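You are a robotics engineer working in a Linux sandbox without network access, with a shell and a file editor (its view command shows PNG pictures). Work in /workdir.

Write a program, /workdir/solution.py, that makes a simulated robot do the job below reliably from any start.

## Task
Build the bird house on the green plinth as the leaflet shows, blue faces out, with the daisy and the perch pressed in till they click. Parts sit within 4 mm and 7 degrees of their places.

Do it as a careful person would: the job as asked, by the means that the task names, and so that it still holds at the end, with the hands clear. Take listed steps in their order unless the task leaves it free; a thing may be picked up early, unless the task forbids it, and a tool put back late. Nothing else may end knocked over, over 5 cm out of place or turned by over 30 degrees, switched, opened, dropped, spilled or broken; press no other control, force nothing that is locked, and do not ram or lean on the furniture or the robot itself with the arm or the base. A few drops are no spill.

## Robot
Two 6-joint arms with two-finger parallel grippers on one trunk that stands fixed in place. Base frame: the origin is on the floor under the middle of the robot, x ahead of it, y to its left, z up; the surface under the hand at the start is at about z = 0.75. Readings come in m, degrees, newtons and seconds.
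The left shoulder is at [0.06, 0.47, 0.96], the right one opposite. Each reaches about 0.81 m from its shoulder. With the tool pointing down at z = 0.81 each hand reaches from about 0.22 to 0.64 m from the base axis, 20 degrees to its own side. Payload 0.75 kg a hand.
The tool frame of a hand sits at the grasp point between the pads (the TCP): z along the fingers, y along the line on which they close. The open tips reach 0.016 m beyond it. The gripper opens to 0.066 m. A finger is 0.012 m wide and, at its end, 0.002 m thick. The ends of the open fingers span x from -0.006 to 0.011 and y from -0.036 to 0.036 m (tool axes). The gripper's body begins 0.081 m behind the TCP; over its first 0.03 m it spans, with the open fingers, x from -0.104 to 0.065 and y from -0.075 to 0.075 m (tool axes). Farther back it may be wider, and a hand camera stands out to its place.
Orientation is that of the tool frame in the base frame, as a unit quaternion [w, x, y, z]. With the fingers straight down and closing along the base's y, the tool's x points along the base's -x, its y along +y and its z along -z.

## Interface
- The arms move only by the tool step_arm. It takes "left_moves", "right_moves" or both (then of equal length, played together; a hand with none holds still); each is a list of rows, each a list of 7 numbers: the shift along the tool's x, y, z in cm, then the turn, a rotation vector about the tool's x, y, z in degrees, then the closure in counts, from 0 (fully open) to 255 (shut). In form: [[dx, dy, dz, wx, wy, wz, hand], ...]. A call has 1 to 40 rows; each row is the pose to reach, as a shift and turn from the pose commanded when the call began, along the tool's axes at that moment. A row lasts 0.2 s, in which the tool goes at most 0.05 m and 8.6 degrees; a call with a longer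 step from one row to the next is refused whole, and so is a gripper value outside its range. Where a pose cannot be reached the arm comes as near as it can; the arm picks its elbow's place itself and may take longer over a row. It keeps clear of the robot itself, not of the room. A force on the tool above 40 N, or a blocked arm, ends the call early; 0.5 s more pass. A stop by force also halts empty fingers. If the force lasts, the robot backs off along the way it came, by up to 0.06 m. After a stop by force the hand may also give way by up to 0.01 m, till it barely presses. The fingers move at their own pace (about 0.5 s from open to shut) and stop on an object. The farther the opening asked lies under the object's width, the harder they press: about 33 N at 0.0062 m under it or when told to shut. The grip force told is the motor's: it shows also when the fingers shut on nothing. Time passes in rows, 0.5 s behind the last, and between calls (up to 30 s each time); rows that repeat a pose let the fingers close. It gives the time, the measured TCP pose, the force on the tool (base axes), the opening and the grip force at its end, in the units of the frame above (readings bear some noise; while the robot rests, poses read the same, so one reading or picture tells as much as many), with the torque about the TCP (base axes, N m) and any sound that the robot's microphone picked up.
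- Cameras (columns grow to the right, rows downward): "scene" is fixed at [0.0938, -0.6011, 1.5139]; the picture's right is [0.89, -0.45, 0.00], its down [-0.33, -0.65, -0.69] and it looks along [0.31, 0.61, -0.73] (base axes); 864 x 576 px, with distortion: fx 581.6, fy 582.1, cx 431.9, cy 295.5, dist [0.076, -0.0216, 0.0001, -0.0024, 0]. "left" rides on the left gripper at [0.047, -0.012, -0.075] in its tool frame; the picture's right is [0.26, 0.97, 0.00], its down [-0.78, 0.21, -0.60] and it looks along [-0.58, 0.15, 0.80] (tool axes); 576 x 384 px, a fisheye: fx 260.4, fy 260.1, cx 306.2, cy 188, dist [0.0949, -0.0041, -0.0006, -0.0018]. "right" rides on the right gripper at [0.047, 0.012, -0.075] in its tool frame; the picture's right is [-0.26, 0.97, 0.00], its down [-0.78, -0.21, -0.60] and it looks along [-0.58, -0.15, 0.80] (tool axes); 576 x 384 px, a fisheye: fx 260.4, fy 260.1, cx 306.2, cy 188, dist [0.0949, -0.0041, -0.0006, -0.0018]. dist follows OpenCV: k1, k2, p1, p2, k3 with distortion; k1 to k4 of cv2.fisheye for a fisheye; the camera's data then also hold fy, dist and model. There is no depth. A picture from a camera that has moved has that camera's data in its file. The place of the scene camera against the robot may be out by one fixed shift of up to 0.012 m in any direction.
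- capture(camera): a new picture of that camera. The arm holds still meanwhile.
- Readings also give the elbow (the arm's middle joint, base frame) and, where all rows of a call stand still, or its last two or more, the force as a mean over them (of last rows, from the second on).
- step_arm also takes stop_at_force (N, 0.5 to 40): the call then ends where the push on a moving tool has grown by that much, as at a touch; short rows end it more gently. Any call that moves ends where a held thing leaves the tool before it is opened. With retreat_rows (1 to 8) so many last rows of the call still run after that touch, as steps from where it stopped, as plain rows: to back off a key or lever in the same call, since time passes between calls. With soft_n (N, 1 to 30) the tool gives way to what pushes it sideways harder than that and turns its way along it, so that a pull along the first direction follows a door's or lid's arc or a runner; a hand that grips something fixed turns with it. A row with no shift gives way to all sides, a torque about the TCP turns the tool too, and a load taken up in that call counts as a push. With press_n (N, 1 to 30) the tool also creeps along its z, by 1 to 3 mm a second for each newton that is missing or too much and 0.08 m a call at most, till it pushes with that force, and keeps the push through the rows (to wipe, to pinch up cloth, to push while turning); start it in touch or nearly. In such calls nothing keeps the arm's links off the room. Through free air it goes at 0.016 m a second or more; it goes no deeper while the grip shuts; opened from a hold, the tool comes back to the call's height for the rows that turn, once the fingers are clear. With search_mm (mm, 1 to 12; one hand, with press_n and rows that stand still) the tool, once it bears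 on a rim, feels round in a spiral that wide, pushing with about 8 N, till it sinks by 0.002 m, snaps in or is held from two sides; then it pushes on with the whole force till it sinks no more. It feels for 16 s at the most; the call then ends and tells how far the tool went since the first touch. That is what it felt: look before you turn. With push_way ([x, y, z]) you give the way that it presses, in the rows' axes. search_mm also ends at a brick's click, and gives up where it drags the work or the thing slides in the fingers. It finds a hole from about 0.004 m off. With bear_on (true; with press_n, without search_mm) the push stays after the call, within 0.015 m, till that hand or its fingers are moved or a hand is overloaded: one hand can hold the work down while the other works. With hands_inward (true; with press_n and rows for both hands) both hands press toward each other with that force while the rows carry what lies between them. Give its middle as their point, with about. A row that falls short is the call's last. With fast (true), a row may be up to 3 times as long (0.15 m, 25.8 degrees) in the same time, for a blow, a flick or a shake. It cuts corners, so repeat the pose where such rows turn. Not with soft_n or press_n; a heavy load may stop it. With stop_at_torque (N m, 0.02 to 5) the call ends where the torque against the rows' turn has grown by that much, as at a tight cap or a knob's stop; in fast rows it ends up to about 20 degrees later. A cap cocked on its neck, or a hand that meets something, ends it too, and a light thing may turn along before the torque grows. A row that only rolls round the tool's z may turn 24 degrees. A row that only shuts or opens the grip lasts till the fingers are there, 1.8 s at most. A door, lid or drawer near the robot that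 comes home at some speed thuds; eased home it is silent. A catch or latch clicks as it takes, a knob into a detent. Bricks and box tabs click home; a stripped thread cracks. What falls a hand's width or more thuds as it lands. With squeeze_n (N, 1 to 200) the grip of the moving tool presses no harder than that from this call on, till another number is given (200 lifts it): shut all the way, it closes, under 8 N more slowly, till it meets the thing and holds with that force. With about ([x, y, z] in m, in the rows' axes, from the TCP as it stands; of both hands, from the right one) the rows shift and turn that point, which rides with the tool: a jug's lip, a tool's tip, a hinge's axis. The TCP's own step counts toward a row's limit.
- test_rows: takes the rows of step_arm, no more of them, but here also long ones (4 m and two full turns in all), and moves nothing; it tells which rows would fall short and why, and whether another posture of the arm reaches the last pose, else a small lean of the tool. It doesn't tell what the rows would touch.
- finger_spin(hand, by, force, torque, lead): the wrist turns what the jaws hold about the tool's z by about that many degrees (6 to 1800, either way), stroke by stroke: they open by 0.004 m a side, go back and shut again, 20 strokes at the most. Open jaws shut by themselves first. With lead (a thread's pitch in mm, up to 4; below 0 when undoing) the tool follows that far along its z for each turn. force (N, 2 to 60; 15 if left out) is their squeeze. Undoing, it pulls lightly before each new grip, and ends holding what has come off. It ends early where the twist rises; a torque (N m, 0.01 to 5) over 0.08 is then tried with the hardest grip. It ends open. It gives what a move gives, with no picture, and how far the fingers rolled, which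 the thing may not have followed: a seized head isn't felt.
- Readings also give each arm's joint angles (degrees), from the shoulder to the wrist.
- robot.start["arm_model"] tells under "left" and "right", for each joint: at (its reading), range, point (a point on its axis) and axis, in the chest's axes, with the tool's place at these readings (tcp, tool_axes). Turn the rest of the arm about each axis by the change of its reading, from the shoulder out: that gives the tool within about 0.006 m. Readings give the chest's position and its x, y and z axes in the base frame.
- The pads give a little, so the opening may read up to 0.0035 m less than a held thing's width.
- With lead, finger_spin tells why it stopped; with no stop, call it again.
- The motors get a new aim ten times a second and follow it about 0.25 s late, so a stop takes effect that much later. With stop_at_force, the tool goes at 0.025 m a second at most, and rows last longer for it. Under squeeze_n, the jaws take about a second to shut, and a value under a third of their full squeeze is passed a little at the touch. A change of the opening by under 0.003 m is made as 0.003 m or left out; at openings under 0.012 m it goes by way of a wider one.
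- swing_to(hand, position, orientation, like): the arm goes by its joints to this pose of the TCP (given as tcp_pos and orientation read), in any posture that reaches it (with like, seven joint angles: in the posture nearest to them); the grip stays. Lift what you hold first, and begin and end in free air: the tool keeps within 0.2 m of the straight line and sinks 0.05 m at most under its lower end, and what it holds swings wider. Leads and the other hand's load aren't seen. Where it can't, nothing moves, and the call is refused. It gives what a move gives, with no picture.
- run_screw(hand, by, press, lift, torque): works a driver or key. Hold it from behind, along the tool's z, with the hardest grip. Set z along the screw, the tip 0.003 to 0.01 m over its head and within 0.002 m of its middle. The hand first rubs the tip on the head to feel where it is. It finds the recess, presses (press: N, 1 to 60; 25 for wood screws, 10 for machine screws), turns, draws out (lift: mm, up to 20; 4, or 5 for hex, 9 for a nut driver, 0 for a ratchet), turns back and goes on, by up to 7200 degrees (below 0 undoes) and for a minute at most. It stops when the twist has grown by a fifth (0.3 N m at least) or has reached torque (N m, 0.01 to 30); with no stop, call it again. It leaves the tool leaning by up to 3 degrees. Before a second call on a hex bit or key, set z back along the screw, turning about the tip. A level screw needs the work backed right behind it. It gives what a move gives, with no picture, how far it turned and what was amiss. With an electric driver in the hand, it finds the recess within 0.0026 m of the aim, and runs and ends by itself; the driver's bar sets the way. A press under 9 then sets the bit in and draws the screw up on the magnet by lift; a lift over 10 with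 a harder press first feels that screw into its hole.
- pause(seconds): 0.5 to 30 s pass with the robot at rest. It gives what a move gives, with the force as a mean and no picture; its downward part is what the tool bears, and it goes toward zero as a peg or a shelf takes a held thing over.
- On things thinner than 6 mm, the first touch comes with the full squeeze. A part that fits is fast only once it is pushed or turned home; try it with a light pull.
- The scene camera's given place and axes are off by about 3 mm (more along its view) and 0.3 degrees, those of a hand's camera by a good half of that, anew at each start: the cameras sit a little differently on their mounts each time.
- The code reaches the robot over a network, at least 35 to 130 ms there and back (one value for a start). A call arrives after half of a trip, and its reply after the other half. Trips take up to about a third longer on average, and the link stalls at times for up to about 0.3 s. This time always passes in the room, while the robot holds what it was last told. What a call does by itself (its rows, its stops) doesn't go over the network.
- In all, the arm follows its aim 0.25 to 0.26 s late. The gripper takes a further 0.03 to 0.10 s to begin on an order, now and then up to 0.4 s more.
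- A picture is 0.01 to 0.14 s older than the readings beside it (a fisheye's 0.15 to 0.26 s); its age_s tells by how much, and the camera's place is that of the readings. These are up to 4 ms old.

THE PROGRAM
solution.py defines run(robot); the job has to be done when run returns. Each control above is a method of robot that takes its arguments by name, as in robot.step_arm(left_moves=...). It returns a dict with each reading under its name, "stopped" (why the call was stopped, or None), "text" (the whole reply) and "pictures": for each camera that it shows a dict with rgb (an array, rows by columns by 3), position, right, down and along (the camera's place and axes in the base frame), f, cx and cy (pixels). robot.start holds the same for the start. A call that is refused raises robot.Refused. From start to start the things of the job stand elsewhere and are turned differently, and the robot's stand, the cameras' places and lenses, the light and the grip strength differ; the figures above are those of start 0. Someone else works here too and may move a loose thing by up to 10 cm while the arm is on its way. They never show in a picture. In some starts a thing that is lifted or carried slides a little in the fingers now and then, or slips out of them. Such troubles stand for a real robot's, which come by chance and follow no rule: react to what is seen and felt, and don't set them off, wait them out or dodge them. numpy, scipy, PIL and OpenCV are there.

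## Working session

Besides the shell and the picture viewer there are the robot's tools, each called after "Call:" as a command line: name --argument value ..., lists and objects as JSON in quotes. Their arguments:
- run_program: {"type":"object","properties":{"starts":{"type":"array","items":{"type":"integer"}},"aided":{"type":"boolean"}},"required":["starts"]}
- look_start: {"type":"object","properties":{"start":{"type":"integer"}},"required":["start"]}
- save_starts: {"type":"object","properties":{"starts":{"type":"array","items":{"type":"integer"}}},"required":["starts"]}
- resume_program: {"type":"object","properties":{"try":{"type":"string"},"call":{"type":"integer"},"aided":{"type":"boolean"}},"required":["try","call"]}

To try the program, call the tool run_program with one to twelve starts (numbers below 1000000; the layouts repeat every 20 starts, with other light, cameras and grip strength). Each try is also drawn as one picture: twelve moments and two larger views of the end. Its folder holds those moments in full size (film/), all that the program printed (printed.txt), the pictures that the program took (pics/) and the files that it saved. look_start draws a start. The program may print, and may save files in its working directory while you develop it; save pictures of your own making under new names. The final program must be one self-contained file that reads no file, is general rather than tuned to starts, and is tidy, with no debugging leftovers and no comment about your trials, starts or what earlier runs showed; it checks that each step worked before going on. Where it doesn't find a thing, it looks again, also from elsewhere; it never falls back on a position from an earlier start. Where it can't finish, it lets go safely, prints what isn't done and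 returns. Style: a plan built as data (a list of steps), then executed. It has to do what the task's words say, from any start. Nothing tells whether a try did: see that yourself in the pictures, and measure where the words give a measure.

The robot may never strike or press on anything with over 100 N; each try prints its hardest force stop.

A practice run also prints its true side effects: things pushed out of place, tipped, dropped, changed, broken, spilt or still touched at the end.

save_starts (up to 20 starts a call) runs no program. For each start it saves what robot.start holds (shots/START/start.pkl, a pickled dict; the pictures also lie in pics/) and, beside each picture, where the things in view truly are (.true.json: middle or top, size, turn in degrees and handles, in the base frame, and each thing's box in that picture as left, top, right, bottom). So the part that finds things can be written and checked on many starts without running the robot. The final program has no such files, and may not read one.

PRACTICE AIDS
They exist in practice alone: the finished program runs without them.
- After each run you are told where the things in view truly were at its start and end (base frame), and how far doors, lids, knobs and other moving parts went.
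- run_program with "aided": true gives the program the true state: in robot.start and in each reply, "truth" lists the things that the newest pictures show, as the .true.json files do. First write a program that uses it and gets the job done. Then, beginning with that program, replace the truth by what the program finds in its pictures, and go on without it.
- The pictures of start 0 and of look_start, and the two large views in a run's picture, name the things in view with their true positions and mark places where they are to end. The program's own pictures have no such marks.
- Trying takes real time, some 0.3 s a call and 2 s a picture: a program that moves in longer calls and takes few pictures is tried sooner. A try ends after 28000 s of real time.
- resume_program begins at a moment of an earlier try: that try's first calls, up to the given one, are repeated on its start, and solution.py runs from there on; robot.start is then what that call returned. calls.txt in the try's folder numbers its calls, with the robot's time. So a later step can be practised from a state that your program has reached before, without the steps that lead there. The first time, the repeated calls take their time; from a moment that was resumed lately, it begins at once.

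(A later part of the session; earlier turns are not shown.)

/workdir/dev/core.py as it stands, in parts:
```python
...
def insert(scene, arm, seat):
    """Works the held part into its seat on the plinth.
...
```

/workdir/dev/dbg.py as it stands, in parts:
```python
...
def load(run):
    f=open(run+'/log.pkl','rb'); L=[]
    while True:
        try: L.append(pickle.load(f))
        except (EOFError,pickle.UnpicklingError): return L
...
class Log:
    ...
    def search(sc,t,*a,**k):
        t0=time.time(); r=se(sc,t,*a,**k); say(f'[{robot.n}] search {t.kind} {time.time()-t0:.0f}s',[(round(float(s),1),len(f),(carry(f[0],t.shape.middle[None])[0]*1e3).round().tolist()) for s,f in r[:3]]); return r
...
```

```bash
cd /workdir; cat src/70*; cat src/65*
```

```text
# --------------------------------------------------------------------------------------- the scene

PARKED = np.array([0, -32, 128, 0, 70, 0]) * DEG
# Things whose shape is only roughly drawn, and how near to them parts are sought.
ROUGH = {"leaflet": 0.016, "lamp": 0.004}
SIGHT = unit(np.array([0, -0.33, 1]))
LEVEL = np.array([1, 1, 0.01, 0.01, 0.01, 1])
# How far a touch moves a thing: in the fingers, on the table, and in a seat or rack.
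SLIP = spread([1, 0.2, 1], [0.35, 1.5, 0.35])
SLIDE = spread(1.5, 0.7) * LEVEL
PLAY = spread([0.15, 0.15, 0.6], [0.4, 0.4, 0.3])


class Thing(Frame):
    """A thing on the table.

    Its agreement is the share of its edges that the latest pictures have shown. While it is held, its
    homes are the seats that it may drop into, beginning with the one that it was taken from. Once it is
    fitted, its rest is the pose that it should have on its base.
    """

    def __init__(self, belief, kind):
        super().__init__(belief)
        self.kind, self.shape, self.small = kind, SHAPES[kind], SHAPES[kind].size < 0.1
        self.known, self.agreement, self.homes, self.rest = False, 1.0, [], None

    def put(self, parent, T, deviations, axes=None):
        super().put(parent, T, deviations, axes)
        self.known, self.agreement, self.rest = True, 1.0, None

    def middle(self):
        return carry(self.pose(), self.shape.middle[None])[0]

    def bases(self):
        """The things that this one sits in, from the lowest up."""
        return [*self.parent.bases(), self.parent] if isinstance(self.parent, Thing) else []

    def sink_back(self, kept=0.9):
        """A fitted part has only so much play. What was learnt of it fades toward its rest."""
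        if self.rest is not None:
            self.local = self.rest @ motion(kept * twist(inverse(self.rest) @ self.local))
            self.fade(kept)

    def unsettle(self, times=1.0):
        """Allows for what a touch may have done."""
        if isinstance(self.parent.parent, Linkage):
            self.loosen(times * SLIP, self.parent.pose() @ shift(PAD))
        elif self.bases():
            self.loosen(times * PLAY)
        else:
            self.loosen(times * (spread(1, 1) if self.kind in RESTS else SLIDE))
        if self.kind == "daisy":
            self.loosen(times * spread(0, [0, 0, 2]))


class Photo:
    """A view that is kept for later, with the posture that it was taken in."""

    def __init__(self, scene, arm, view):
        self.arm, self.view, self.read = arm, view, arm.linkage.read
        self.matches = {}
        eye = inverse(arm.camera.pose())
        self.hands = [(shape, eye @ T, grown) for shape, T, grown in scene.hands_in_sight(arm, arm.hand.pose())]

    def shows(self, thing):
        return bool(self.matches.get(thing) and self.matches[thing].good)

    def sight(self, screens):
        linkage = self.arm.linkage
        eye = inverse(linkage.tool(self.read + linkage.excess(self.read)) @ self.arm.camera.local)
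        return self.view, eye, [(shape, eye @ T, grown) for shape, T, grown in screens] + self.hands


def shown(photos, *things):
    """Whether pictures bear out things that go together: one fit does, and the rest do not speak against it."""
    matches = [photo.matches[thing] for photo, thing in product(photos, things) if photo.matches.get(thing)]
    balance = sum(match.edges * (match.edge_share - 0.42) for match in matches)
    return any(match.good for match in matches) and balance > 0


class Scene:
    """The arms and the things on the table, as far as the pictures have shown them."""

    def __init__(self, robot):
        self.robot, self.belief = robot, Belief()
        self.arms = [Arm(self, name) for name in ("left", "right")]
        self.table = Frame(self.belief, None, shift(TABLE_HEIGHT * Z), spread([0, 0, 2], 0))
        self.things = []
        self.unseen = [(UNSEEN, SAME)]
        self.dice = np.random.default_rng(0)
        self.clicks = 0

    def call(self, control, **arguments):
        try:
            reply = getattr(self.robot, control)(**arguments)
        except self.robot.Refused as refusal:
            raise Trouble(f"the robot refused a move: {refusal}") from refusal
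        self.clicks += any(sound in str(reply.get("heard")) for sound in ("click", "snap"))
        for arm in self.arms:
            arm.note(reply)

    def add(self, kind):
        self.things.append(Thing(self.belief, kind))
        return self.things[-1]

    def all(self, kind):
        return [thing for thing in self.things if thing.kind == kind]

    def riders(self, base):
        """The things that sit in another, or in one of those."""
        near = [thing for thing in self.things if thing.parent is base]
        return near + [rider for thing in near for rider in self.riders(thing)]

    def other(self, arm):
        return self.arms[arm is self.arms[0]]

    def holder(self):
        return next((arm for arm in self.arms if arm.load), None)

    def fixtures(self, *left_out):
        """What stands on the table, and the table itself."""
        return [(thing.shape, thing.pose()) for thing in self.things if thing.known and thing not in left_out
                and not any(thing is arm.load for arm in self.arms)] + [(TABLE, self.table.pose())] + self.unseen

    def passage(self, arm, *left_out):
        other = self.other(arm)
        carried = [(other.load.shape, other.load.pose())] if other.load not in (None, *left_out) else []
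        return Passage(arm, self.fixtures(*left_out) + other.pieces() + carried, arm.opening,
                       arm.load and (arm.load.shape, arm.load.local))

    def go(self, arm, joints):
        """Brings an arm to a posture. The other arm makes way, unless it has hold of something."""
        if joints is not PARKED and not self.other(arm).grip:
            self.park(self.other(arm))
        way = self.passage(arm).route(arm.joints(), joints, self.dice)
        if way is None:
            raise Trouble(f"the {arm.name} arm has no clear way")
        arm.follow(way)
        if arm.adrift:
            arm.anchor()
            arm.move(arm.linkage.tool(joints))

    def park(self, arm):
        if length(arm.joints() - PARKED) > 5 * DEG:
            self.go(arm, PARKED)

    def open_hand(self, arm, opening=WIDEST):
        """Sets the opening of an empty hand, which first gets out of a tight spot."""
        room = Passage(arm, self.passage(arm).obstacles, np.linspace(0, WIDEST, 6))
        if room.gaps(np.tile(arm.joints(), (6, 1))).min() < 0.01:
            self.park(arm)
        arm.set_opening(opening)

    def in_sight(self, *left_out):
        """The known things as screens: (shape, pose, by how much it is grown)."""
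        return [(thing.shape, thing.pose(), -0.3 * MM) for thing in self.things
                if thing.known and thing not in left_out]

    def hands_in_sight(self, arm, hand):
        fingers = [(shape, T, 0.7 * MM) for shape, T in arm.linkage.hand_pieces(hand, arm.opening)[1:]]
        return fingers + [(shape, T, 1.5 * MM) for shape, T in self.other(arm).pieces()]

    def screens(self, arm, thing, hand=None):
        """Everything that may hide a thing from an arm's camera, now or from another pose of the hand."""
        hand = arm.hand.pose() if hand is None else hand
        screens = self.in_sight(thing, arm.load) + self.hands_in_sight(arm, hand)
        if arm.load not in (None, thing):
            screens.append((arm.load.shape, hand @ arm.load.local, -0.3 * MM))
        eye = inverse(hand @ arm.camera.local)
        return [(shape, eye @ T, grown) for shape, T, grown in screens]

    def face(self, arm, point, distance, things=(), before=(), places=None, reserved=(), steep=1.5):
        """Brings a camera to where it sees things or places about a point well, in a direction unlike those before.

        The arm stays out of reserved room, which is given as (shape, pose) pairs.
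        """
        if arm.closure and not arm.grip:
            self.open_hand(arm)
        count, dice = 4000, self.dice
        toward = unit(dice.normal(size=(count, 3)) * [1, 1, 0.6] - 1.2 * Z)
        across = unit(np.cross(toward, dice.normal(size=(count, 3))))
        eyes = pose(np.stack([across, np.cross(toward, across), toward], -1),
                    point - toward * distance * dice.uniform(0.9, 1.25, (count, 1)))
        sights = unit(SIGHT + dice.normal(size=(count, 3)) * [0.15, 0.05, 0])
        joints = arm.linkage.solve(eyes @ turn(np.cross(sights, Z)) @ inverse(arm.camera.local))
        cost = strain(joints) + 0.25 * length(joints - arm.joints()) + steep * toward[:, 2]
        cost += sum(3 * np.exp((toward @ direction - 1) / 0.08) for direction in before)
        best = np.argsort(cost)[:min(300, np.isfinite(cost).sum())]
        best = best[self.passage(arm).gaps(joints[best]) > 0.025]
        best = best[Passage(arm, reserved, arm.opening).gaps(joints[best]) > 0.02][:30]
        for i, thing in product(best, things):
            hand = arm.linkage.tool(joints[i])
            M = inverse(hand @ arm.camera.local) @ thing.pose()
            seen = arm.lens.outline(thing.shape, M, self.screens(arm, thing, hand), gap=8)[0]
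            cost[i] -= 1.5 * np.log(3 + np.exp(-length(carry(thing.pose(), seen) - point) / 0.1).sum())
        for i in () if places is None else best:
            hand = arm.linkage.tool(joints[i])
            seen = arm.lens.visible(carry(inverse(hand @ arm.camera.local), places), self.screens(arm, None, hand))
            cost[i] -= 5 * seen.mean()
        for i in best[np.argsort(cost[best])][:3]:
            way = self.passage(arm).route(arm.joints(), joints[i], dice)
            if way is not None:
                arm.follow(way)
                return toward[i]
        if distance < 0.4:
            return self.face(arm, point, 1.3 * distance, things, before, places, reserved, steep)
        raise Trouble(f"the {arm.name} camera finds no place to look from")

    def observe(self, arms, doubtful=()):
        """Takes a picture with each arm and tracks all things of exact shape. The doubtful are sought more widely."""
        self.call("pause", seconds=1)
        photos = [Photo(self, arm, View(self.robot.capture(camera=arm.name)["pictures"][arm.name], arm.cast))
                  for arm in arms]
        doubtful = [each for thing in doubtful for each in (*thing.bases(), thing)]
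        for thing in dict.fromkeys(doubtful + self.things):
            if thing.known and thing.kind not in ROUGH:
                if thing in doubtful:
                    self.seek(photos, thing)
                for photo in photos:
                    if thing not in photo.matches:
                        self.learn(photo, thing, self.match(photo, thing))
        return photos

    def seek(self, photos, thing):
        """Doubts a thing's place more and more till it shows plainly. Keeps the best fit and the doubt that it took."""
        sure, fits = self.belief.covariance, []
        shaky = [thing] + [base for base in thing.bases() if not shown(photos, base)]
        for penalty, doubt in enumerate((0, 3, 8)):
            self.belief.covariance = sure.copy()
            for each in shaky:
                each.unsettle(doubt)
            matches = [(photo, match) for photo in photos if (match := self.match(photo, thing))]
            fits += [(match.score - penalty, photo, match, self.belief.covariance)
                     for photo, match in matches if match.good]
            if fits and sum(match.edges * (0.65 - match.edge_share) for _, match in matches) < 3:
                break
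        self.belief.covariance = sure
        if fits:
            _, photo, match, self.belief.covariance = max(fits, key=lambda fit: fit[0])
            self.learn(photo, thing, match)

    def match(self, photo, thing):
        """Fits a thing near where it is expected."""
        view, shape = photo.view, thing.shape
        expected, _, covariance = self.belief.relation(photo.arm.camera, thing)
        screens, gap = self.screens(photo.arm, thing), 2 if shape.round else 4
        points = view.outline(shape, expected, screens, 2 * gap)[0]
        if len(points) < 8:
            return None
        covariance = covariance + np.diag(spread(0.02, 0.01) ** 2)

        def guesses(count):
            return expected @ motion(self.dice.multivariate_normal(np.zeros(6), covariance, count))

        blur, starts = np.percentile(length(view.project(carry(guesses(40), points)).std(0)), 80), [expected]
        if blur > 2.5:
            many = guesses(int(min(200 * blur, 5000)) + 500)
            starts += [*shortlist(shape, many, [(view, SAME, screens)], 4, 0.003 + 0.04 * shape.size)]
        reaches = (5, 3.5, 2.5, 2) if blur > 1.2 else (3, 2)
        fits = [view.fit(shape, M, expected, covariance, screens, reaches, gap) for M in starts]
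        return max(fits, key=lambda match: match.score)

    def learn(self, photo, thing, match):
        photo.matches[thing] = match
        if match:
            thing.agreement += (match.edge_share - thing.agreement) * match.edges / (match.edges + 250)
        if match and match.good:
            self.belief.update(photo.arm.camera, thing, match.pose, match.information, match.gradient)
# ---------------------------------------------------------------------------------- clear passages

FAR = 0.032
TABLE = Shape(500).block(rectangle(700, 0, 1000, 2400), -150, 0).done()
UNSEEN = Shape(500).block(rectangle(700, 0, 1000, 2400), 700, 940).block(rectangle(900, 0, 700, 2400), 700, 1050).done()
STREWN = Shape(500).block(rectangle(700, 0, 1000, 2400), 700, 778).done()
PEDESTAL = Shape(200).block(rectangle(-15, 0, 150, 150), -400, -20).done()
TRUNK = Shape(500).block(rectangle(0, 0, 390, 2000), 0, 855).done()


def clearance(movers, obstacles, least=-2 * MM):
    """The gap, from about least up to FAR, between (shape, stack of poses) pairs and (shape, pose) pairs."""
    count = max(len(poses) for _, poses in movers)
    gaps = np.full(count, FAR)
    for (shape, poses), (obstacle, T) in product(movers, obstacles):
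        relative = np.broadcast_to(inverse(T) @ poses, (count, 4, 4))
        coarse = max(0, shape.spacing - 6) * 0.4 * MM
        rough = obstacle.distance(carry(relative, shape.middle[None]))[:, 0] - shape.radius - coarse
        near = np.nonzero((rough < gaps) & (gaps > least))[0]
        for part in np.array_split(near, len(near) // 200 + 1):
            points = carry(relative[part], shape.skin)
            close = length(points - obstacle.middle) < obstacle.radius + FAR
            distances = np.full(close.shape, FAR + coarse)
            distances[close] = obstacle.distance(points[close])
            gaps[part] = np.minimum(gaps[part], distances.min(1, initial=np.inf) - coarse)
    return gaps


def outreach(joints):
    """How far the wrist lies ahead of the waist's axis. An arm must not pass over that axis."""
    lift, elbow = joints[..., 1], joints[..., 2]
    return UPPER_ARM[0] * np.cos(lift) + UPPER_ARM[2] * np.sin(lift) + FOREARM * np.sin(lift + elbow)


def strain(joints):
    """How awkward postures are; infinite outside the working range."""
    room = np.nan_to_num(np.minimum(joints - LOWEST, HIGHEST - joints), nan=-1)
    cost = np.exp(-np.abs(room) / (12 * DEG)).sum(-1) + 0.3 * np.nan_to_num(joints[..., 3]) ** 2
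    return np.where((room > 0).all(-1), cost, np.inf)


class Passage:
    """The room that one arm has among obstacles. A load is a (shape, pose in the hand) pair."""

    def __init__(self, arm, obstacles, opening, load=None):
        self.linkage, self.obstacles, self.opening, self.load = arm.linkage, obstacles, opening, load

    def gaps(self, joints):
        gaps = np.full(len(joints), -np.inf)
        able = outreach(joints) > 0.08
        if able.any():
            *hand, wrist, lower, upper = self.linkage.pieces(joints[able], (self.opening * np.ones(len(joints)))[able])
            if self.load:
                hand.append((self.load[0], hand[0][1] @ self.load[1]))
            gaps[able] = np.min([clearance([*hand, wrist, lower], [*self.obstacles, (TRUNK, SAME)]),
                                 clearance(hand, [lower]) + 0.012,
                                 clearance(hand, [upper, (PEDESTAL, shift(self.linkage.shoulder))]) - 0.002], axis=0)
        return gaps

    def steps(self, start, end, way=0.035, angle=7.5 * DEG):
        """Joint angles from start to end, without start, so that the tool's steps stay short."""
        poses = self.linkage.tool(np.linspace(start, end, 9))
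        ways, angles = apart(poses[:-1], poses[1:])
        return np.linspace(start, end, int(8 * max(ways.max() / way, angles.max() / angle)) + 2)[1:]

    def way_out(self, joints):
        """The joint angles along the straight way that gets out of a tight spot best, from these on."""
        T, ways = self.linkage.tool(joints), []
        for direction in [Z, *unit(np.array([*product((0, 1, -1), repeat=3)][1:])) @ T[:3, :3].T]:
            line = self.linkage.solve(shift(np.outer(np.arange(20) * 0.008, direction)) @ T)
            gaps, overrun = self.gaps(line), np.maximum(LOWEST - line, line - HIGHEST).max(1)
            gaps[~np.logical_and.accumulate((gaps > gaps[0] - MM) & (overrun < 8 * DEG))] = -np.inf
            ways.append((gaps.max() + MM * direction[2] * gaps.argmax(), line[:gaps.argmax() + 1]))
        return max(ways, key=lambda way: way[0])[1]

    def route(self, start, end, dice):
        """A clear way from one posture to another, or None."""
        if not np.isfinite(end).all():
            return None
        if (way := self.direct_route(start, end, dice, 0.018)) is not None:
            return way
        out, back = self.way_out(start), self.way_out(end)
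        for margin in (0.018, 0.009):
            if (way := self.direct_route(out[-1], back[-1], dice, margin)) is not None:
                return np.r_[out, way, back[::-1]]
        return None

    def direct_route(self, start, end, dice, margin):
        """A clear way in joint space, straight or by way of one or two other postures. A load is kept low."""
        ends = self.gaps(np.array([start, end]))

        def clear(*corners):
            joints = np.concatenate([self.steps(a, b, 0.015, 4 * DEG) for a, b in zip(corners, corners[1:])])
            near = [gap - 2 * MM + 0.03 * length(joints - q) for gap, q in zip(ends, (start, end))]
            return (self.gaps(joints) > np.minimum(margin, np.minimum(*near))).all()

        def detours(q, scatter):
            lifted = self.linkage.solve(shift(np.outer([0.05, 0.1, 0.16], Z)) @ self.linkage.tool(q))
            joints = np.r_[lifted, q + dice.normal(size=(60, 6)) * scatter * DEG]
            joints = joints[np.isfinite(strain(joints))]
            return joints[self.gaps(joints) > margin]

        def over(rise):
            places = self.linkage.tool(np.array([start, end]))[:, :3, 3] - self.linkage.shoulder
            lifts = (places[:, 2].min() + rise - places[:, 2]).clip(0) / length(places[:, :2])
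            return start, *([start, end] - np.outer(lifts, np.eye(6)[1])), end

        def corners():
            yield start, end
            for rise in np.arange(0.03, 0.3, 0.03) if self.load else ():
                if clear(*over(rise)):
                    yield over(rise + 0.015)
            for scatter in (15, 30, 50):
                middles = np.r_[detours((start + end) / 2, scatter), detours(start, scatter), detours(end, scatter)]
                middles = middles[np.argsort(length(middles - start) + length(middles - end))]
                from_start, to_end = [], []
                for q in middles[:40]:
                    leaves, arrives = clear(start, q), clear(q, end)
                    if leaves and arrives:
                        yield start, q, end
                    from_start += [q] * int(leaves)
                    to_end += [q] * int(arrives)
                yield from ((start, a, b, end) for a, b in product(from_start[:6], to_end[:6]))

        for way in corners():
            if clear(*way):
                return np.concatenate([self.steps(a, b) for a, b in zip(way, way[1:])])
        return None
```

```bash
cd /workdir; cat tmp/g.sh; . tmp/g.sh; tail -30 runs/058_start175/calls.txt | cut -c1-200 >/dev/null; grep -n "out of reach" -r runs/05*/printed.txt | head; python - <<'E'
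import sys; sys.path.insert(0,'dev')
from dbg import load
import glob,re
for run in sorted(glob.glob('runs/05[3-8]_*')):
    try: log=load(run.split('/')[1])
    except Exception as e:
        try: log=load(run)
        except Exception as e: print(run,'no log'); continue
    for i,entry in enumerate(log):
        s=str(entry)
        if 'out of reach' in s or 'falls short' in s or 'fall short' in s:
            m=re.search(r'[^\n]{0,60}out of reach.{0,220}',s)
            print(run,i,m.group(0) if m else s[:200])
E
```

```text
g () { python3 - "$@" <<'P'
import sys,re
f,a,b=sys.argv[1:4]; n=0
for l in open(f'/workdir/runs/{f}/out.txt'):
    m=re.search(r'\[(\d+)\]',l); n=int(m[1]) if m else n
    if int(a)<=n<=int(b) and ' pic' not in l and 'way_from' not in l: print(re.sub(r' +',' ',l.rstrip()).replace('[ ','[')[:140])
P
}
h () 
{ 
    awk -v a=$2 -v b=$3 '{ if (match($0,/\[[0-9]+\]/)) n=substr($0,RSTART+1,RLENGTH-2)+0; if (n>=a && n<=b) print }' runs/$1/out.txt | grep -v " pic \|   seen\|   hover\|   enter\|   rock\|   push_home\|   F " | sed 's/  */ /g;s/\[ /[/g' | cut -c1-130
}
runs/050_start66/printed.txt:7:fit a fence to the plinth: the right arm was held up: out of reach
runs/051_start81/printed.txt:5:fit a plain gable to the plinth: the left arm was held up: out of reach
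runs/051_start81/printed.txt:6:fit a plain gable to the plinth: the left arm was held up: out of reach
runs/051_start81/printed.txt:7:fit a plain gable to the plinth: the left arm was held up: out of reach
runs/054_start141 no log
runs/054_start142 no log
runs/054_start144 no log
runs/054_start148 no log
runs/054_start156 no log
runs/054_start159 no log
runs/056_start160 no log
runs/056_start164 no log
runs/056_start170 no log
runs/056_start172 no log
runs/056_start174 no log
runs/056_start177 no log
runs/058_start175 615 3, 59.8]\nright_elbow: [0.1538, -0.2431, 1.142]\nright hand out of reach, approached as far as the arm can: row 1 (row 1: the arm would meet the other arm; short by 0.005 m and 0.0 degrees)\nright joints allow a turn about the tool's z of: [0.0, -230.0]\nchest position: [-0.0006, -0.0003, 0.
```

```bash
cd /workdir; python - <<'E'
import sys; sys.path.insert(0,'dev')
from dbg import load
import numpy as np
np.set_printoptions(precision=2,suppress=True,linewidth=200)
log=load('058_start175')
print(type(log[615]), len(log[615]))
for i in range(608,626):
    e=log[i]
    name,args,reply=e[0],e[1],e[2]
    print(i,name,{k:(np.array(v)[[0,-1]].round(2).tolist() if 'moves' in k else '') for k,v in args.items()})
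    if isinstance(reply,dict):
        print('    R',np.round(reply.get('right_tcp_pos'),4),np.round(reply.get('right_ft_force'),0),'L',np.round(reply.get('left_tcp_pos'),4),np.round(reply.get('left_ft_force'),0),reply.get('heard'),reply.get('stopped'))
    else: print('   ',str(reply)[:300])
print(log[615][2]['text'])
E
grep -h "out of reach" runs/05[01]*/calls.txt | cut -c1-300 | head
```

```text
Traceback (most recent call last):
  File "<stdin>", line 5, in <module>
  File "/workdir/dev/dbg.py", line 5, in load
    f=open(run+'/log.pkl','rb'); L=[]
FileNotFoundError: [Errno 2] No such file or directory: '058_start175/log.pkl'
```

```bash
cd /workdir; python - <<'E'
import sys; sys.path.insert(0,'dev')
from dbg import load
import numpy as np
np.set_printoptions(precision=2,suppress=True,linewidth=200)
log=load('runs/058_start175')
for i in range(608,622):
    e=log[i]
    name,args,reply=e[0],e[1],e[2]
    print(i,name,{k:(np.array(v)[[0,-1]].round(2).tolist(),len(v)) for k,v in args.items() if 'moves' in k})
    if isinstance(reply,dict) and 'right_tcp_pos' in reply:
        print('    R',np.round(reply.get('right_tcp_pos'),4).tolist(),np.round(reply.get('right_ft_force'),0),'L',np.round(reply.get('left_tcp_pos'),4).tolist(),np.round(reply.get('left_ft_force'),0),reply.get('heard'),reply.get('stopped'))
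    else: print('   ',str(reply)[:300])
print(log[615][2]['text'])
E
ls runs | grep "^05[01]"
```

```text
608 step_arm {'left_moves': ([[-0.01, -0.71, 0.04, 0.25, 0.05, 0.72, 255.0], [-0.01, -0.71, 0.04, 0.25, 0.05, 0.72, 255.0]], 4)}
    R [0.3655, 0.0285, 0.8142] [-20. -24.   3.] L [0.4745, 0.0915, 0.8952] [ 4. 10. 18.] None None
609 step_arm {'right_moves': ([[-0.32, -0.41, 0.12, 0.26, -0.17, 0.22, 255.0], [-0.32, -0.41, 0.12, 0.26, -0.17, 0.22, 255.0]], 4)}
    R [0.3657, 0.0286, 0.8142] [-22. -24.   3.] L [0.4745, 0.0915, 0.8952] [ 4. 10. 17.] None None
610 step_arm {'left_moves': ([[0.0, -0.73, 0.04, 0.25, 0.05, 0.76, 255.0], [0.0, -0.73, 0.04, 0.25, 0.05, 0.76, 255.0]], 4)}
    R [0.3658, 0.0286, 0.8141] [-21. -24.   3.] L [0.4744, 0.0914, 0.8951] [10.  6. 19.] None None
611 step_arm {'right_moves': ([[-0.34, -0.43, 0.12, 0.42, -0.1, 0.03, 255.0], [-0.34, -0.43, 0.12, 0.42, -0.1, 0.03, 255.0]], 4)}
    R [0.3659, 0.0288, 0.8141] [-22. -23.   2.] L [0.4739, 0.0913, 0.8952] [11.  8. 20.] None None
612 step_arm {'left_moves': ([[0.02, -0.77, 0.05, 0.24, 0.05, 0.71, 255.0], [0.02, -0.77, 0.05, 0.24, 0.05, 0.71, 255.0]], 4)}
    R [0.3659, 0.0289, 0.814] [-21. -23.   2.] L [0.4738, 0.0912, 0.8952] [ 6. 10. 19.] None None
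613 step_arm {'right_moves': ([[-0.33, -0.41, 0.11, 0.21, -0.3, 0.26, 255.0], [-0.33, -0.41, 0.11, 0.21, -0.3, 0.26, 255.0]], 4)}
    R [0.3663, 0.0292, 0.8142] [-23. -23.   2.] L [0.4738, 0.0911, 0.8952] [ 7. 11. 19.] None None
614 step_arm {'left_moves': ([[-0.02, -0.73, 0.05, 0.29, 0.16, 0.72, 255.0], [-0.02, -0.73, 0.05, 0.29, 0.16, 0.72, 255.0]], 4)}
    R [0.3667, 0.0292, 0.8144] [-23. -23.   2.] L [0.4737, 0.091, 0.8952] [ 7. 13. 20.] None None
615 step_arm {'right_moves': ([[-0.39, -0.47, 0.11, 0.14, -0.34, 0.02, 255.0], [-0.39, -0.47, 0.11, 0.14, -0.34, 0.02, 255.0]], 4)}
    R [0.3669, 0.0292, 0.8144] [-23. -23.   2.] L [0.4737, 0.0909, 0.8952] [ 7. 13. 19.] None None
616 step_arm {'right_moves': ([[0.0, 0.0, 0.0, 0.0, 0.0, 0.0, 255.0], [0.0, 0.0, 0.0, 0.0, 0.0, 0.0, 255.0]], 2)}
    R [0.3671, 0.0294, 0.8144] [-23. -23.   2.] L [0.4737, 0.0909, 0.8951] [ 7. 12. 20.] None None
617 step_arm {'left_moves': ([[0.0, 0.01, 0.01, -0.04, -0.1, 0.05, 255.0], [0.0, 0.01, 0.01, -0.04, -0.1, 0.05, 255.0]], 2)}
    R [0.3672, 0.0294, 0.8144] [-23. -22.   2.] L [0.4737, 0.0908, 0.8951] [ 7. 14. 19.] None None
618 step_arm {'left_moves': ([[-0.0, -0.0, -0.0, -0.0, -0.0, 0.0, 178.0], [-0.0, -0.0, -0.0, -0.0, -0.0, 0.0, 178.0]], 4)}
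    R [0.3706, 0.0297, 0.8157] [-20. -20.   0.] L [0.4679, 0.0898, 0.8805] [11.  9.  8.] None None
619 step_arm {'left_moves': ([[0.08, -0.53, -0.49, 0.21, 0.59, 0.58, 178.0], [0.13, -0.63, -4.53, 0.28, 1.78, 0.83, 178.0]], 10)}
    R [0.3767, 0.0315, 0.8199] [-16. -12.   3.] L [0.4592, 0.0861, 0.91] [ 3. 12. -2.] None None
620 step_arm {'right_moves': ([[-0.98, -0.59, 0.21, 0.21, -1.12, 0.33, 255.0], [-0.98, -0.59, 0.21, 0.21, -1.12, 0.33, 255.0]], 2)}
    R [0.3793, 0.0318, 0.8208] [-18. -18.  -2.] L [0.4598, 0.0856, 0.9122] [10.  8.  3.] None None
621 step_arm {'right_moves': ([[0.0, 0.0, -0.0, -0.0, 0.0, 0.0, 181.0], [0.0, 0.0, -0.0, -0.0, 0.0, 0.0, 181.0]], 4)}
    R [0.3843, 0.0342, 0.8253] [-15. -13.  -2.] L [0.4579, 0.0835, 0.9121] [16.  1.  3.] None None
clock: 1168.7
left_tcp_pos: [0.4737, 0.0909, 0.8952]
left_orientation: [0.007, 0.388, 0.922, -0.018]
left_ft_force: [6.7, 12.7, 19.2]
left_ft_torque: [0.32, -0.3, -0.04]
left_width: 0.005
left_grip_force: 33.1
left_joint angles: [41.9, 46.2, 0.0, 49.5, 1.7, 82.9, -4.0]
left_elbow: [0.2521, 0.2981, 1.1247]
right_tcp_pos: [0.3669, 0.0292, 0.8144]
right_orientation: [0.339, -0.36, 0.869, -0.007]
right_ft_force: [-22.6, -22.7, 2.1]
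right_ft_torque: [-0.13, 0.3, -0.12]
right_width: 0.0094
right_grip_force: 33.0
right_joint angles: [67.4, 42.3, 0.0, 83.0, -50.9, 36.3, 59.8]
right_elbow: [0.1538, -0.2431, 1.142]
right hand out of reach, approached as far as the arm can: row 1 (row 1: the arm would meet the other arm; short by 0.005 m and 0.0 degrees)
right joints allow a turn about the tool's z of: [0.0, -230.0]
chest position: [-0.0006, -0.0003, 0.9602]
chest axes: [[1.0, 0.0, 0.0005], [0.0, 1.0, 0.0003], [-0.0005, -0.0003, 1.0]]
050_start66
050_start67
050_start69
050_start70
050_start72
050_start73
051_start81
051_start83
051_start87
051_start89
051_start97
051_start99
```

```bash
cd /workdir; python - <<'E'
import sys; sys.path.insert(0,'dev')
from dbg import load
import numpy as np,re,glob
for run in sorted(glob.glob('runs/0[2-5]*')):
    try: log=load(run)
    except Exception as e: continue
    for i,e in enumerate(log):
        if len(e)>2 and isinstance(e[2],dict) and 'out of reach' in e[2].get('text',''):
            n=[len(v) for k,v in e[1].items() if 'moves' in k]
            print(run[5:],i,n,'dt',round(e[2]['clock']-log[i-1][2].get('clock',0),1) if isinstance(log[i-1][2],dict) and 'clock' in log[i-1][2] else '',re.search(r'[^\n]*out of reach[^\n]*',e[2]['text']).group(0)[5:].replace('approached as far as the arm can','..')[:260])
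E
grep -n "anchor\|adrift" src/*; cat src/85*; cat src/90*; cat src/00*
```

```text
033_start0 50 [4] dt 0.8 hand out of reach, ..: row 1 (row 1: the arm would meet the other arm; short by 0.013 m and 1.0 degrees)
039_start24 1485 [10] dt 1.7  hand out of reach, ..: row 6 (row 6: the arm would meet the other arm; short by 0.005 m and 2.0 degrees)
039_start24 1486 [15] dt 3.7  hand out of reach, ..: row 11 (row 11: the arm would meet the other arm; short by 0.009 m and 2.0 degrees)
039_start24 1488 [5] dt 1.4  hand out of reach, ..: row 1 (row 1: the arm would meet the other arm; short by 0.02 m and 6.0 degrees)
039_start24 1490 [5] dt 1.4  hand out of reach, ..: row 1 (row 1: the arm would meet the other arm; short by 0.02 m and 6.0 degrees)
050_start66 886 [7] dt   hand out of reach, ..: row 4 (row 4: the arm can't take that pose from this posture; short by 0.003 m and 2.0 degrees)
051_start81 622 [19] dt 3.9 hand out of reach, ..: row 16 (row 16: the arm would meet the other arm; short by 0.008 m and 1.0 degrees)
051_start81 625 [4] dt 1.1 hand out of reach, ..: row 1 (row 1: the arm would meet the other arm; short by 0.007 m and 1.0 degrees)
051_start81 628 [4] dt 1.0 hand out of reach, ..: row 1 (row 1: the arm would meet the other arm; short by 0.005 m and 1.0 degrees)
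058_start175 615 [4] dt 0.8  hand out of reach, ..: row 1 (row 1: the arm would meet the other arm; short by 0.005 m and 0.0 degrees)
src/60_arm.py:28:        self.adrift = True
src/60_arm.py:58:    def anchor(self):
src/60_arm.py:60:        self.command, self.adrift = self.linkage.tool(self.holding(self.linkage.read)), True
src/60_arm.py:65:            self.adrift = False
src/60_arm.py:83:                    arm.anchor()
src/70_scene.py:139:        if arm.adrift:
src/70_scene.py:140:            arm.anchor()
src/74_survey.py:49:        arm.anchor()
# ------------------------------------------------------------------------------------ after a mishap

def is_there(scene, thing):
    """Whether a thing shows near its place, seen from several sides."""
    thing.agreement = 1.0
    thing.unsettle(2)
    photos = look_round(scene, thing.middle(), 0.12 + 1.5 * thing.shape.size, 3, [thing], doubtful=[thing])
    return sum(photo.shows(thing) for photo in photos) >= 2


def hunt(scene, thing, centre, reach):
    """Searches for a thing, with all that sits in it, and keeps the arms above wherever it may be."""
    riders = scene.riders(thing)
    laden = thing.shape.joined([(rider.shape, inverse(thing.pose()) @ rider.pose()) for rider in riders])
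    side = 2 * (reach + thing.shape.size) / MM
    room = Shape(500).block(rectangle(*centre[:2] / MM, side, side), 0, 10 + laden.skin[:, 2].max() / MM).done()
    scene.unseen = [(room, scene.table.pose())]
    for rider in riders:
        rider.known = False
    try:
        locate(scene, thing, centre, reach, shape=laden)
    finally:
        scene.unseen = []
    for rider in riders:
        rider.known = True


def find_again(scene, thing):
    """Finds a thing that has dropped, or that has been moved, alone or with what it sits in."""
    if thing.known:
        if is_there(scene, thing):
            return
        for base in thing.bases()[:1]:
            if not is_there(scene, base):
                hunt(scene, base, base.middle(), 0.13)
            if is_there(scene, thing) or thing.kind in SNAPPING:
                return
    while thing.homes:
        home, last = thing.homes.pop(), thing.pose()
        thing.put(home.base, home.pose(), spread(1, 2))
        if is_there(scene, thing):
            return
        thing.put(scene.table, last, spread(1, 1))
    hunt(scene, thing, thing.middle(), max(0.13, thing.middle()[2] - TABLE_HEIGHT))


def review(scene):
    """Looks again for the loose things that the latest pictures do not bear out."""
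    for thing in scene.things:
        if thing.known and thing.parent is scene.table and thing.agreement < 0.5:
            find_again(scene, thing)


def recover(scene, trouble):
    """Frees the hands of what they should not hold, and finds what has moved or fallen."""
    lost = [trouble.thing] if isinstance(trouble, Missing) else []
    for arm in scene.arms:
        if arm.load and arm.empty():
            lose(scene, arm)
        elif arm.load in lost:
            check_hold(scene, arm)
        elif arm.grip and not arm.load:
            let_go(arm)
    for thing in dict.fromkeys(lost + [thing for thing in scene.things if thing.parent and not thing.known]):
        if all(thing is not arm.load for arm in scene.arms):
            find_again(scene, thing)


def put_down(scene, arm):
    """Lowers a held part till it touches: where it was taken from if that can be reached, else on a free spot."""
    part = arm.load
    ways = ground(scene, part, WORKPLACE, (0.15, 0.45), 0.03) - foot(part.shape, part.pose())
    poses = np.r_[[part.homes[0].pose()], shift(ways[np.argsort(length(ways))]) @ part.pose()]
    joints = arm.linkage.solve(shift(0.035 * Z) @ poses @ inverse(part.local))
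    scene.park(scene.other(arm))
    scene.go(arm, joints[np.isfinite(strain(joints)) & (scene.passage(arm).gaps(joints) > 3 * MM)][0])
    arm.send(arm.line(shift(-0.04 * Z) @ arm.hand.pose()), stop_at_force=8)


def stand_back(scene):
    """Puts down what is still held, and draws both hands away."""
    for arm in sorted(scene.arms, key=lambda arm: arm.load is not None):
        with suppress(*MISHAPS):
            if arm.load:
                put_down(scene, arm)
        with suppress(*MISHAPS):
            if arm.grip:
                let_go(arm)
    for arm in scene.arms * 2:
        with suppress(*MISHAPS):
            scene.park(arm)
# ------------------------------------------------------------------------------------------ the job

@dataclass(eq=False)
class Chore:
    """A step that prepares the work."""
    name: str
    work: object

    def holds(self, scene):
        return True

    def do(self, scene):
        self.work(scene)


@dataclass(eq=False)
class Mount:
    """A step that brings a part of some kind to its place on a base, by some way of fitting."""
    kind: str
    base: str
    place: np.ndarray
    fitting: object

    @property
    def name(self):
        return f"fit a {self.kind} to the {self.base}"

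    def seat(self, scene):
        return Seat(scene.all(self.base)[0], self.place)

    def occupant(self, scene, way, angle):
        """The part that is in the seat, within a distance and an angle."""
        seat = self.seat(scene)
        parts = [part for part in scene.all(self.kind) if part.known and part.parent is seat.base]
        return next((part for part in parts if np.less(seat.error(part), (way, angle)).all()), None)

    def holds(self, scene):
        return self.occupant(scene, 3.2 * MM, 5.5 * DEG) is not None

    def fetch(self, scene, seat):
        """Gets a part into the hand that will fit it. One that is partly in its seat is taken there."""
        depth, grips = FITS[self.kind].depth * MM, GRIPS[self.kind]
        track, part = rising(seat.pose(), 0, depth / 2, depth + 0.012), self.occupant(scene, depth + 0.01, 12 * DEG)
        if part and not scene.holder():
            costs = grips.cost + [holding_costs(scene.fixtures(part), arm, grips, part.pose()[None])
                                  for arm in scene.arms]
            side, *index = np.unravel_index(costs.argmin(), costs.shape)
            if costs.min() == np.inf:
                raise Trouble(f"no hand can get at the {self.kind}")
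            take(scene, scene.arms[side], part, grips[tuple(index)])
        elif not scene.holder():
            fitted = [step.occupant(scene, 0.02, 12 * DEG) for step in PLAN if isinstance(step, Mount)]
            loose = [part for part in scene.all(self.kind) if part.known and part not in fitted]
            if not loose:
                raise Trouble(f"the {self.kind} is lost")
            way = way_from_table(scene, loose, track)
            if way.part is None:
                raise Trouble(f"no hand can take the {self.kind}")
            pick_up(scene, way)
        for _ in range(5):
            way = way_from_hand(scene, scene.holder(), track)
            if way.cost == np.inf:
                break
            if way.next_grip is None:
                return way
            seat.withdraw(way.arm)
            hand_over(scene, way)
        raise Trouble(f"the hands find no grip that suits the {self.kind}")

    def do(self, scene):
        seat, part = self.seat(scene), self.occupant(scene, 0.02, 12 * DEG)
        if part and is_there(scene, part) and (self.holds(scene) or self.kind in SNAPPING):
            return
        way = self.fetch(scene, seat)
        seat.local = seat.local @ way.symmetry
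        way.arm.grip.cost += SETBACK
        self.fitting(scene, way.arm, seat)
        leave(scene, way.arm, seat)


PLAN = [
    Chore("find the parts", survey),
    Chore("turn the plinth", turn_plinth),
    *(Mount(kind, "plinth", place, insert) for kind, place in FRAMEWORK),
    Mount("perch", "drilled gable", PERCH_HOLE, press_in),
    Mount("daisy", "drilled gable", DAISY_HOLE, press_in),
    *(Mount("fence", "plinth", place, insert) for place in FENCE_SEATS),
    Mount("roof", "plinth", at(0, 15, 108.5), insert),
]
TRIES = 6


def execute(scene, done):
    """Works through the plan. A step is tried anew if it fails, or if its part is later seen out of place."""
    tries, step = dict.fromkeys(PLAN, 0), None
    while left := [step for step in PLAN if step not in done or (tries[step] < TRIES and not step.holds(scene))]:
        step = step if step and scene.holder() else left[0]
        if tries[step] == TRIES:
            return
        tries[step] += 1
        try:
            if not scene.holder():
                review(scene)
            step.do(scene)
            done.add(step)
        except MISHAPS as trouble:
            print(f"{step.name}: {trouble}")
            for _ in range(3):
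                try:
                    recover(scene, trouble)
                    break
                except MISHAPS as again:
                    print(f"while recovering: {again}")


def run(robot):
    scene, done = Scene(robot), set()
    try:
        execute(scene, done)
    finally:
        stand_back(scene)
    left = [step.name for step in PLAN if step not in done or not step.holds(scene)]
    print(f"Not done: {'; '.join(left)}." if left else "The bird house is built.")
"""Builds the bird house on the green plinth.

Edge models of the parts are fitted to the hand cameras' pictures. One Kalman filter holds where
everything is, along with the arms' errors. Grasps, hand-overs and paths are planned against the
same models. The job itself is the list PLAN at the end of the file. Lengths are in metres, except
in the drawings of the parts, which are in millimetres.
"""
from contextlib import suppress
from copy import copy
from dataclasses import dataclass, replace
from itertools import permutations, product

import cv2
import numpy as np
from scipy.sparse import diags
from scipy.sparse.csgraph import dijkstra
from scipy.spatial import ConvexHull
from scipy.spatial.transform import Rotation

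DEG = np.pi / 180
MM = 1e-3
X, Y, Z = np.eye(3)
SAME = np.eye(4)
TABLE_HEIGHT = 0.75


class Trouble(Exception):
    """A step did not work out."""


class Missing(Trouble):
    """A thing does not show where it was thought to be."""

    def __init__(self, thing):
        super().__init__(f"the {thing.kind} is not where it was")
        self.thing = thing


# A calculation may also fail, where a thing is not as it was modelled.
MISHAPS = (Trouble, ArithmeticError, LookupError, ValueError)
```

```bash
cd /workdir; cat src/10*; cat src/74*; cat src/78*
```

```text
# ---------------------------------------------------------------------------------------- geometry
# Poses are 4 x 4 matrices, twists are (shift, rotation vector). Both may come in stacks.

CROSS = np.cross(np.eye(3)[None], np.eye(3)[:, None]).reshape(3, 9)


def pose(rotation=np.eye(3), place=(0, 0, 0)):
    rotation, place = np.asarray(rotation), np.asarray(place)
    out = np.zeros(np.broadcast_shapes(rotation.shape[:-2], place.shape[:-1]) + (4, 4))
    out[..., :3, :3], out[..., :3, 3], out[..., 3, 3] = rotation, place, 1
    return out


def shift(place):
    return pose(place=place)


def turn(axis, angle=1.0, about=None):
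    vector = np.asarray(axis) * np.asarray(angle, float)[..., None]
    cross, halves = (vector @ CROSS).reshape(vector.shape + (3,)), length(vector)[..., None, None] / np.pi
    out = pose(np.eye(3) + np.sinc(halves) * cross + np.sinc(halves / 2) ** 2 / 2 * cross @ cross)
    return out if about is None else shift(about) @ out @ shift(-np.asarray(about))


def inverse(T):
    back = np.swapaxes(T[..., :3, :3], -1, -2)
    return pose(back, -(back @ T[..., :3, 3:])[..., 0])


def carry(T, points):
    return points @ np.swapaxes(T[..., :3, :3], -1, -2) + T[..., None, :3, 3]


def motion(twists):
    return shift(twists[..., :3]) @ turn(twists[..., 3:])


def twist(T):
    vector = Rotation.from_matrix(T[..., :3, :3].reshape(-1, 3, 3)).as_rotvec()
    return np.concatenate([T[..., :3, 3], vector.reshape(T.shape[:-2] + (3,))], -1)


def adjoint(T):
    out, R = np.zeros((6, 6)), T[:3, :3]
    out[:3, :3], out[:3, 3:], out[3:, 3:] = R, (T[:3, 3] @ CROSS).reshape(3, 3) @ R, R
    return out


def length(vectors):
    return np.sqrt(np.einsum("...i,...i", vectors, vectors))


def unit(vectors):
    return vectors / (length(vectors)[..., None] + 1e-12)


def apart(A, B, point=(0, 0, 0)):
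    """How far a point of a body moves from pose A to pose B, and by what angle the body turns."""
    step = twist(shift(-np.asarray(point)) @ inverse(A) @ B @ shift(point))
    return length(step[..., :3]), length(step[..., 3:])


def between(A, B, steps):
    """The poses on the straight way from A to B, without A."""
    return A @ motion(np.linspace(0, 1, steps + 1)[1:, None] * twist(inverse(A) @ B))


def heading(T):
    return np.arctan2(T[1, 0], T[0, 0])


def wrapped(angle):
    return (angle + np.pi) % (2 * np.pi) - np.pi
# ------------------------------------------------------------------------------------ the first look

def at(x, y, z, degrees=0):
    return shift(np.array([x, y, z]) * MM) @ turn(Z, degrees * DEG)


WORKPLACE = np.array([0.4, 0, TABLE_HEIGHT])
PANELS = ("wall", "wall", "drilled gable", "plain gable")
RACKS = {"left board": [("post", at(*xy, 13)) for xy in POST_RACK] + [("wall", at(*xy, 13)) for xy in PANEL_RACK],
         "right board": [("fence", at(*xy, 13)) for xy in FENCE_RACK]}


def calibrate(scene, arm, plinth):
    """Learns the arm's errors and the light's hue from views of the plinth, which is found on the way."""
    before, photos = [], []
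    for attempt in range(10):
        point = plinth.middle() if plinth.known else WORKPLACE + scene.dice.normal(size=3) * [0.02, 0.04, 0] * attempt
        before.append(scene.face(arm, point, 0.36, [plinth] * plinth.known, before[-3:]))
        photo, = scene.observe([arm])
        if not plinth.known:
            for score, fits in search(scene, plinth, [photo], point, 0.2)[:1]:
                if score > 7:
                    set_down(scene, plinth, fits[0], doubt=25)
                    scene.learn(photo, plinth, scene.match(photo, plinth))
        if photo.shows(plinth) and photo.matches[plinth].edges > 120:
            cells = photo.view.patches(plinth.shape, photo.matches[plinth].pose, scene.screens(arm, plinth))[0]
            arm.cast = np.median(photo.view.hues[cells], axis=0) - PAINTS[GREEN][:2]
            photos.append(photo)
        if len(photos) == 3:
            return photos
    raise Trouble(f"the {arm.name} camera does not see the plinth")


def tell_apart(scene, photos, board, parts, places, turns):
    """Settles which of the parts stands at which place of a rack, and which way round."""
    scores = {}
    for (i, place), kind in product(enumerate(places), {part.kind for part in parts}):
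        sights = [photo.sight(scene.in_sight(parts[i])) for photo in photos]
        tries = [(evidence(SHAPES[kind], board.pose() @ place @ T, spread(0.5, 1.5), sights)[0], T) for T in turns]
        scores[i, kind] = max(tries, key=lambda scored: scored[0])
    best = max(permutations(parts), key=lambda order: sum(scores[i, part.kind][0] for i, part in enumerate(order)))
    for i, part in enumerate(best):
        part.put(board, board.pose() @ places[i] @ scores[i, part.kind][1], spread(0.5, [2.5, 1, 1]))


def survey(scene):
    """Finds the plinth, then everything around it."""
    for arm in scene.arms:
        arm.anchor()
    for arm in scene.arms:
        scene.park(arm)
    scene.things, scene.unseen = [], [(UNSEEN, SAME)]
    plinth, (left, right), photos = scene.add("plinth"), scene.arms, {}
    for arm, side in ((left, 1), (right, -1)):
        scene.park(scene.other(arm))
        photos[arm] = calibrate(scene, arm, plinth)
        photos[arm] += look_round(scene, plinth.middle() + 0.28 * side * Y, 0.36, 3, arm=arm)
    photos[right] += look_round(scene, plinth.middle() + [0.13, -0.45, 0], 0.4, 2, arm=right)
    centre, boards = plinth.middle(), {}
    locate(scene, scene.add("roof"), centre - 0.25 * Y, 0.2, photos[right])
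    for arm, side, (kind, rack) in zip(scene.arms, (1, -1), RACKS.items()):
        board = boards[arm] = scene.add(kind)
        laden = board.shape.joined([(SHAPES[kind], T) for kind, T in rack])
        locate(scene, board, centre + 0.28 * side * Y, 0.13, photos[arm], laden)
        for (kind, T), panel in zip(rack, PANELS * 2):
            scene.add(panel if kind == "wall" else kind).put(board, board.pose() @ T, spread(0.5, [2.5, 1, 1]))
    for kind, offset in (("leaflet", (0.25, -0.23, 0)), ("lamp", (0.2, -0.55, 0))):
        thing = scene.add(kind)
        for _, fits in search(scene, thing, photos[right], centre + offset, 0.15)[:1]:
            set_down(scene, thing, fits[0])
    scene.unseen = [(STREWN, SAME), (SHAPES["perch"], boards[right].pose() @ PERCH_BLOCK)]
    for kind, reach in (("daisy", 0.2), ("perch", 0.22)):
        locate(scene, scene.add(kind), boards[right].middle() - 0.06 * Y, reach, photos[right][-6:])
    scene.unseen = []
    board, places = boards[left], [T for _, T in RACKS["left board"]]
    parts = [thing for thing in scene.things if thing.parent is board]
    for which, turns in ((slice(0, 4), QUARTERS), (slice(4, 8), QUARTERS[::2])):
        middle = np.mean([part.middle() for part in parts[which]], axis=0)
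        close = look_round(scene, middle, 0.2, 3, parts[which], left)
        tell_apart(scene, close, board, parts[which], places[which], turns)
# ----------------------------------------------------------------------------------- handling parts

def sight_of(scene, arm, part):
    """Takes a picture that has to show a part about where it is thought to be."""
    if not shown(scene.observe([arm], [part]), part):
        raise Missing(part)


def pinch(scene, arm, part, grip):
    """Closes in on a part, correcting by sight, and shuts the fingers on it."""
    scene.open_hand(arm, grip.opening)
    scene.go(arm, arm.linkage.solve(part.pose() @ grip.backed(grip.standoff)))
    for way, within in ((0.022, 2 * MM), (0, 1.2 * MM)):
        sight_of(scene, arm, part)
        arm.move(part.pose() @ grip.backed(way), 0.01, within)
    arm.grip = replace(grip, cost=float(grip.cost))
    arm.set_opening(0)
    if abs(arm.opening + PAD_GIVE - grip.width) > 2.5 * MM:
        raise Missing(part)


def load(arm, part):
    """Notes that a part now goes with a hand. The pads set it midway between them, and square to them."""
    pads, gripped = arm.hand.pose() @ shift(PAD), arm.grip.pose @ shift(PAD)
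    astray = twist(inverse(pads) @ part.pose() @ gripped) * [1, 0, 1, 0, 1, 0]
    part.put(arm.hand, pads @ motion(astray) @ inverse(gripped), spread([1.5, 0.7, 1.5], [0.8, 2, 0.8]), pads)
    arm.load = part


def let_go(arm):
    """Takes the strain out of the arm, opens the fingers and backs away."""
    arm.ease()
    arm.set_opening(arm.grip.opening)
    way, arm.load, arm.grip = arm.grip.standoff, None, None
    arm.move(arm.hand.pose() @ shift(-way * Z), 0.01)


def take(scene, arm, part, grip):
    pinch(scene, arm, part, grip)
    part.homes = [Seat(part.parent, part.local)]
    load(arm, part)


def lose(scene, arm):
    """Notes that a hand's part has dropped."""
    part, arm.load = arm.load, None
    part.put(scene.table, part.pose(), spread(1, 1))
    part.known = False
    let_go(arm)


def left_behind(scene, part, photo, margin):
    """Whether a picture shows a held part about as plainly where it was taken from as in the hand."""
    sights = [photo.sight(scene.in_sight(part))]
    home, held = (evidence(part.shape, T, spread(1, 2), sights)[0] for T in (part.homes[0].pose(), part.pose()))
    return home > max(4 - margin, held - margin)


def check_hold(scene, arm):
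    """Looks from several sides at a part that may have slid in the fingers, or even back to where it stood."""
    part, watcher, before = arm.load, scene.other(arm), []
    for doubt in (2, 5, 10):
        part.unsettle(doubt)
        before.append(scene.face(watcher, part.middle(), 0.1 + part.shape.size, [part], before, steep=0))
        photos = scene.observe([watcher, arm], [part])
        if left_behind(scene, part, photos[0], 0.7):
            return lose(scene, arm)
        if all(photo.shows(part) for photo in photos):
            return


def pick_up(scene, way):
    arm, part = way.arm, way.part
    take(scene, arm, part, way.grip)
    arm.move(shift(0.03 * Z) @ arm.hand.pose(), 0.008)
    photo, = scene.observe([arm], [part])
    if not shown([photo], part) or left_behind(scene, part, photo, 2):
        check_hold(scene, arm)
    if not arm.load:
        raise Trouble(f"the {part.kind} did not come up with the hand")


def hand_over(scene, way):
    giver, taker, part = way.arm, scene.other(way.arm), way.part
    scene.go(giver, giver.linkage.solve(way.meeting @ inverse(part.local)))
    pinch(scene, taker, part, way.next_grip)
    load(taker, part)
    let_go(giver)
    sight_of(scene, taker, part)
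    scene.park(giver)
```

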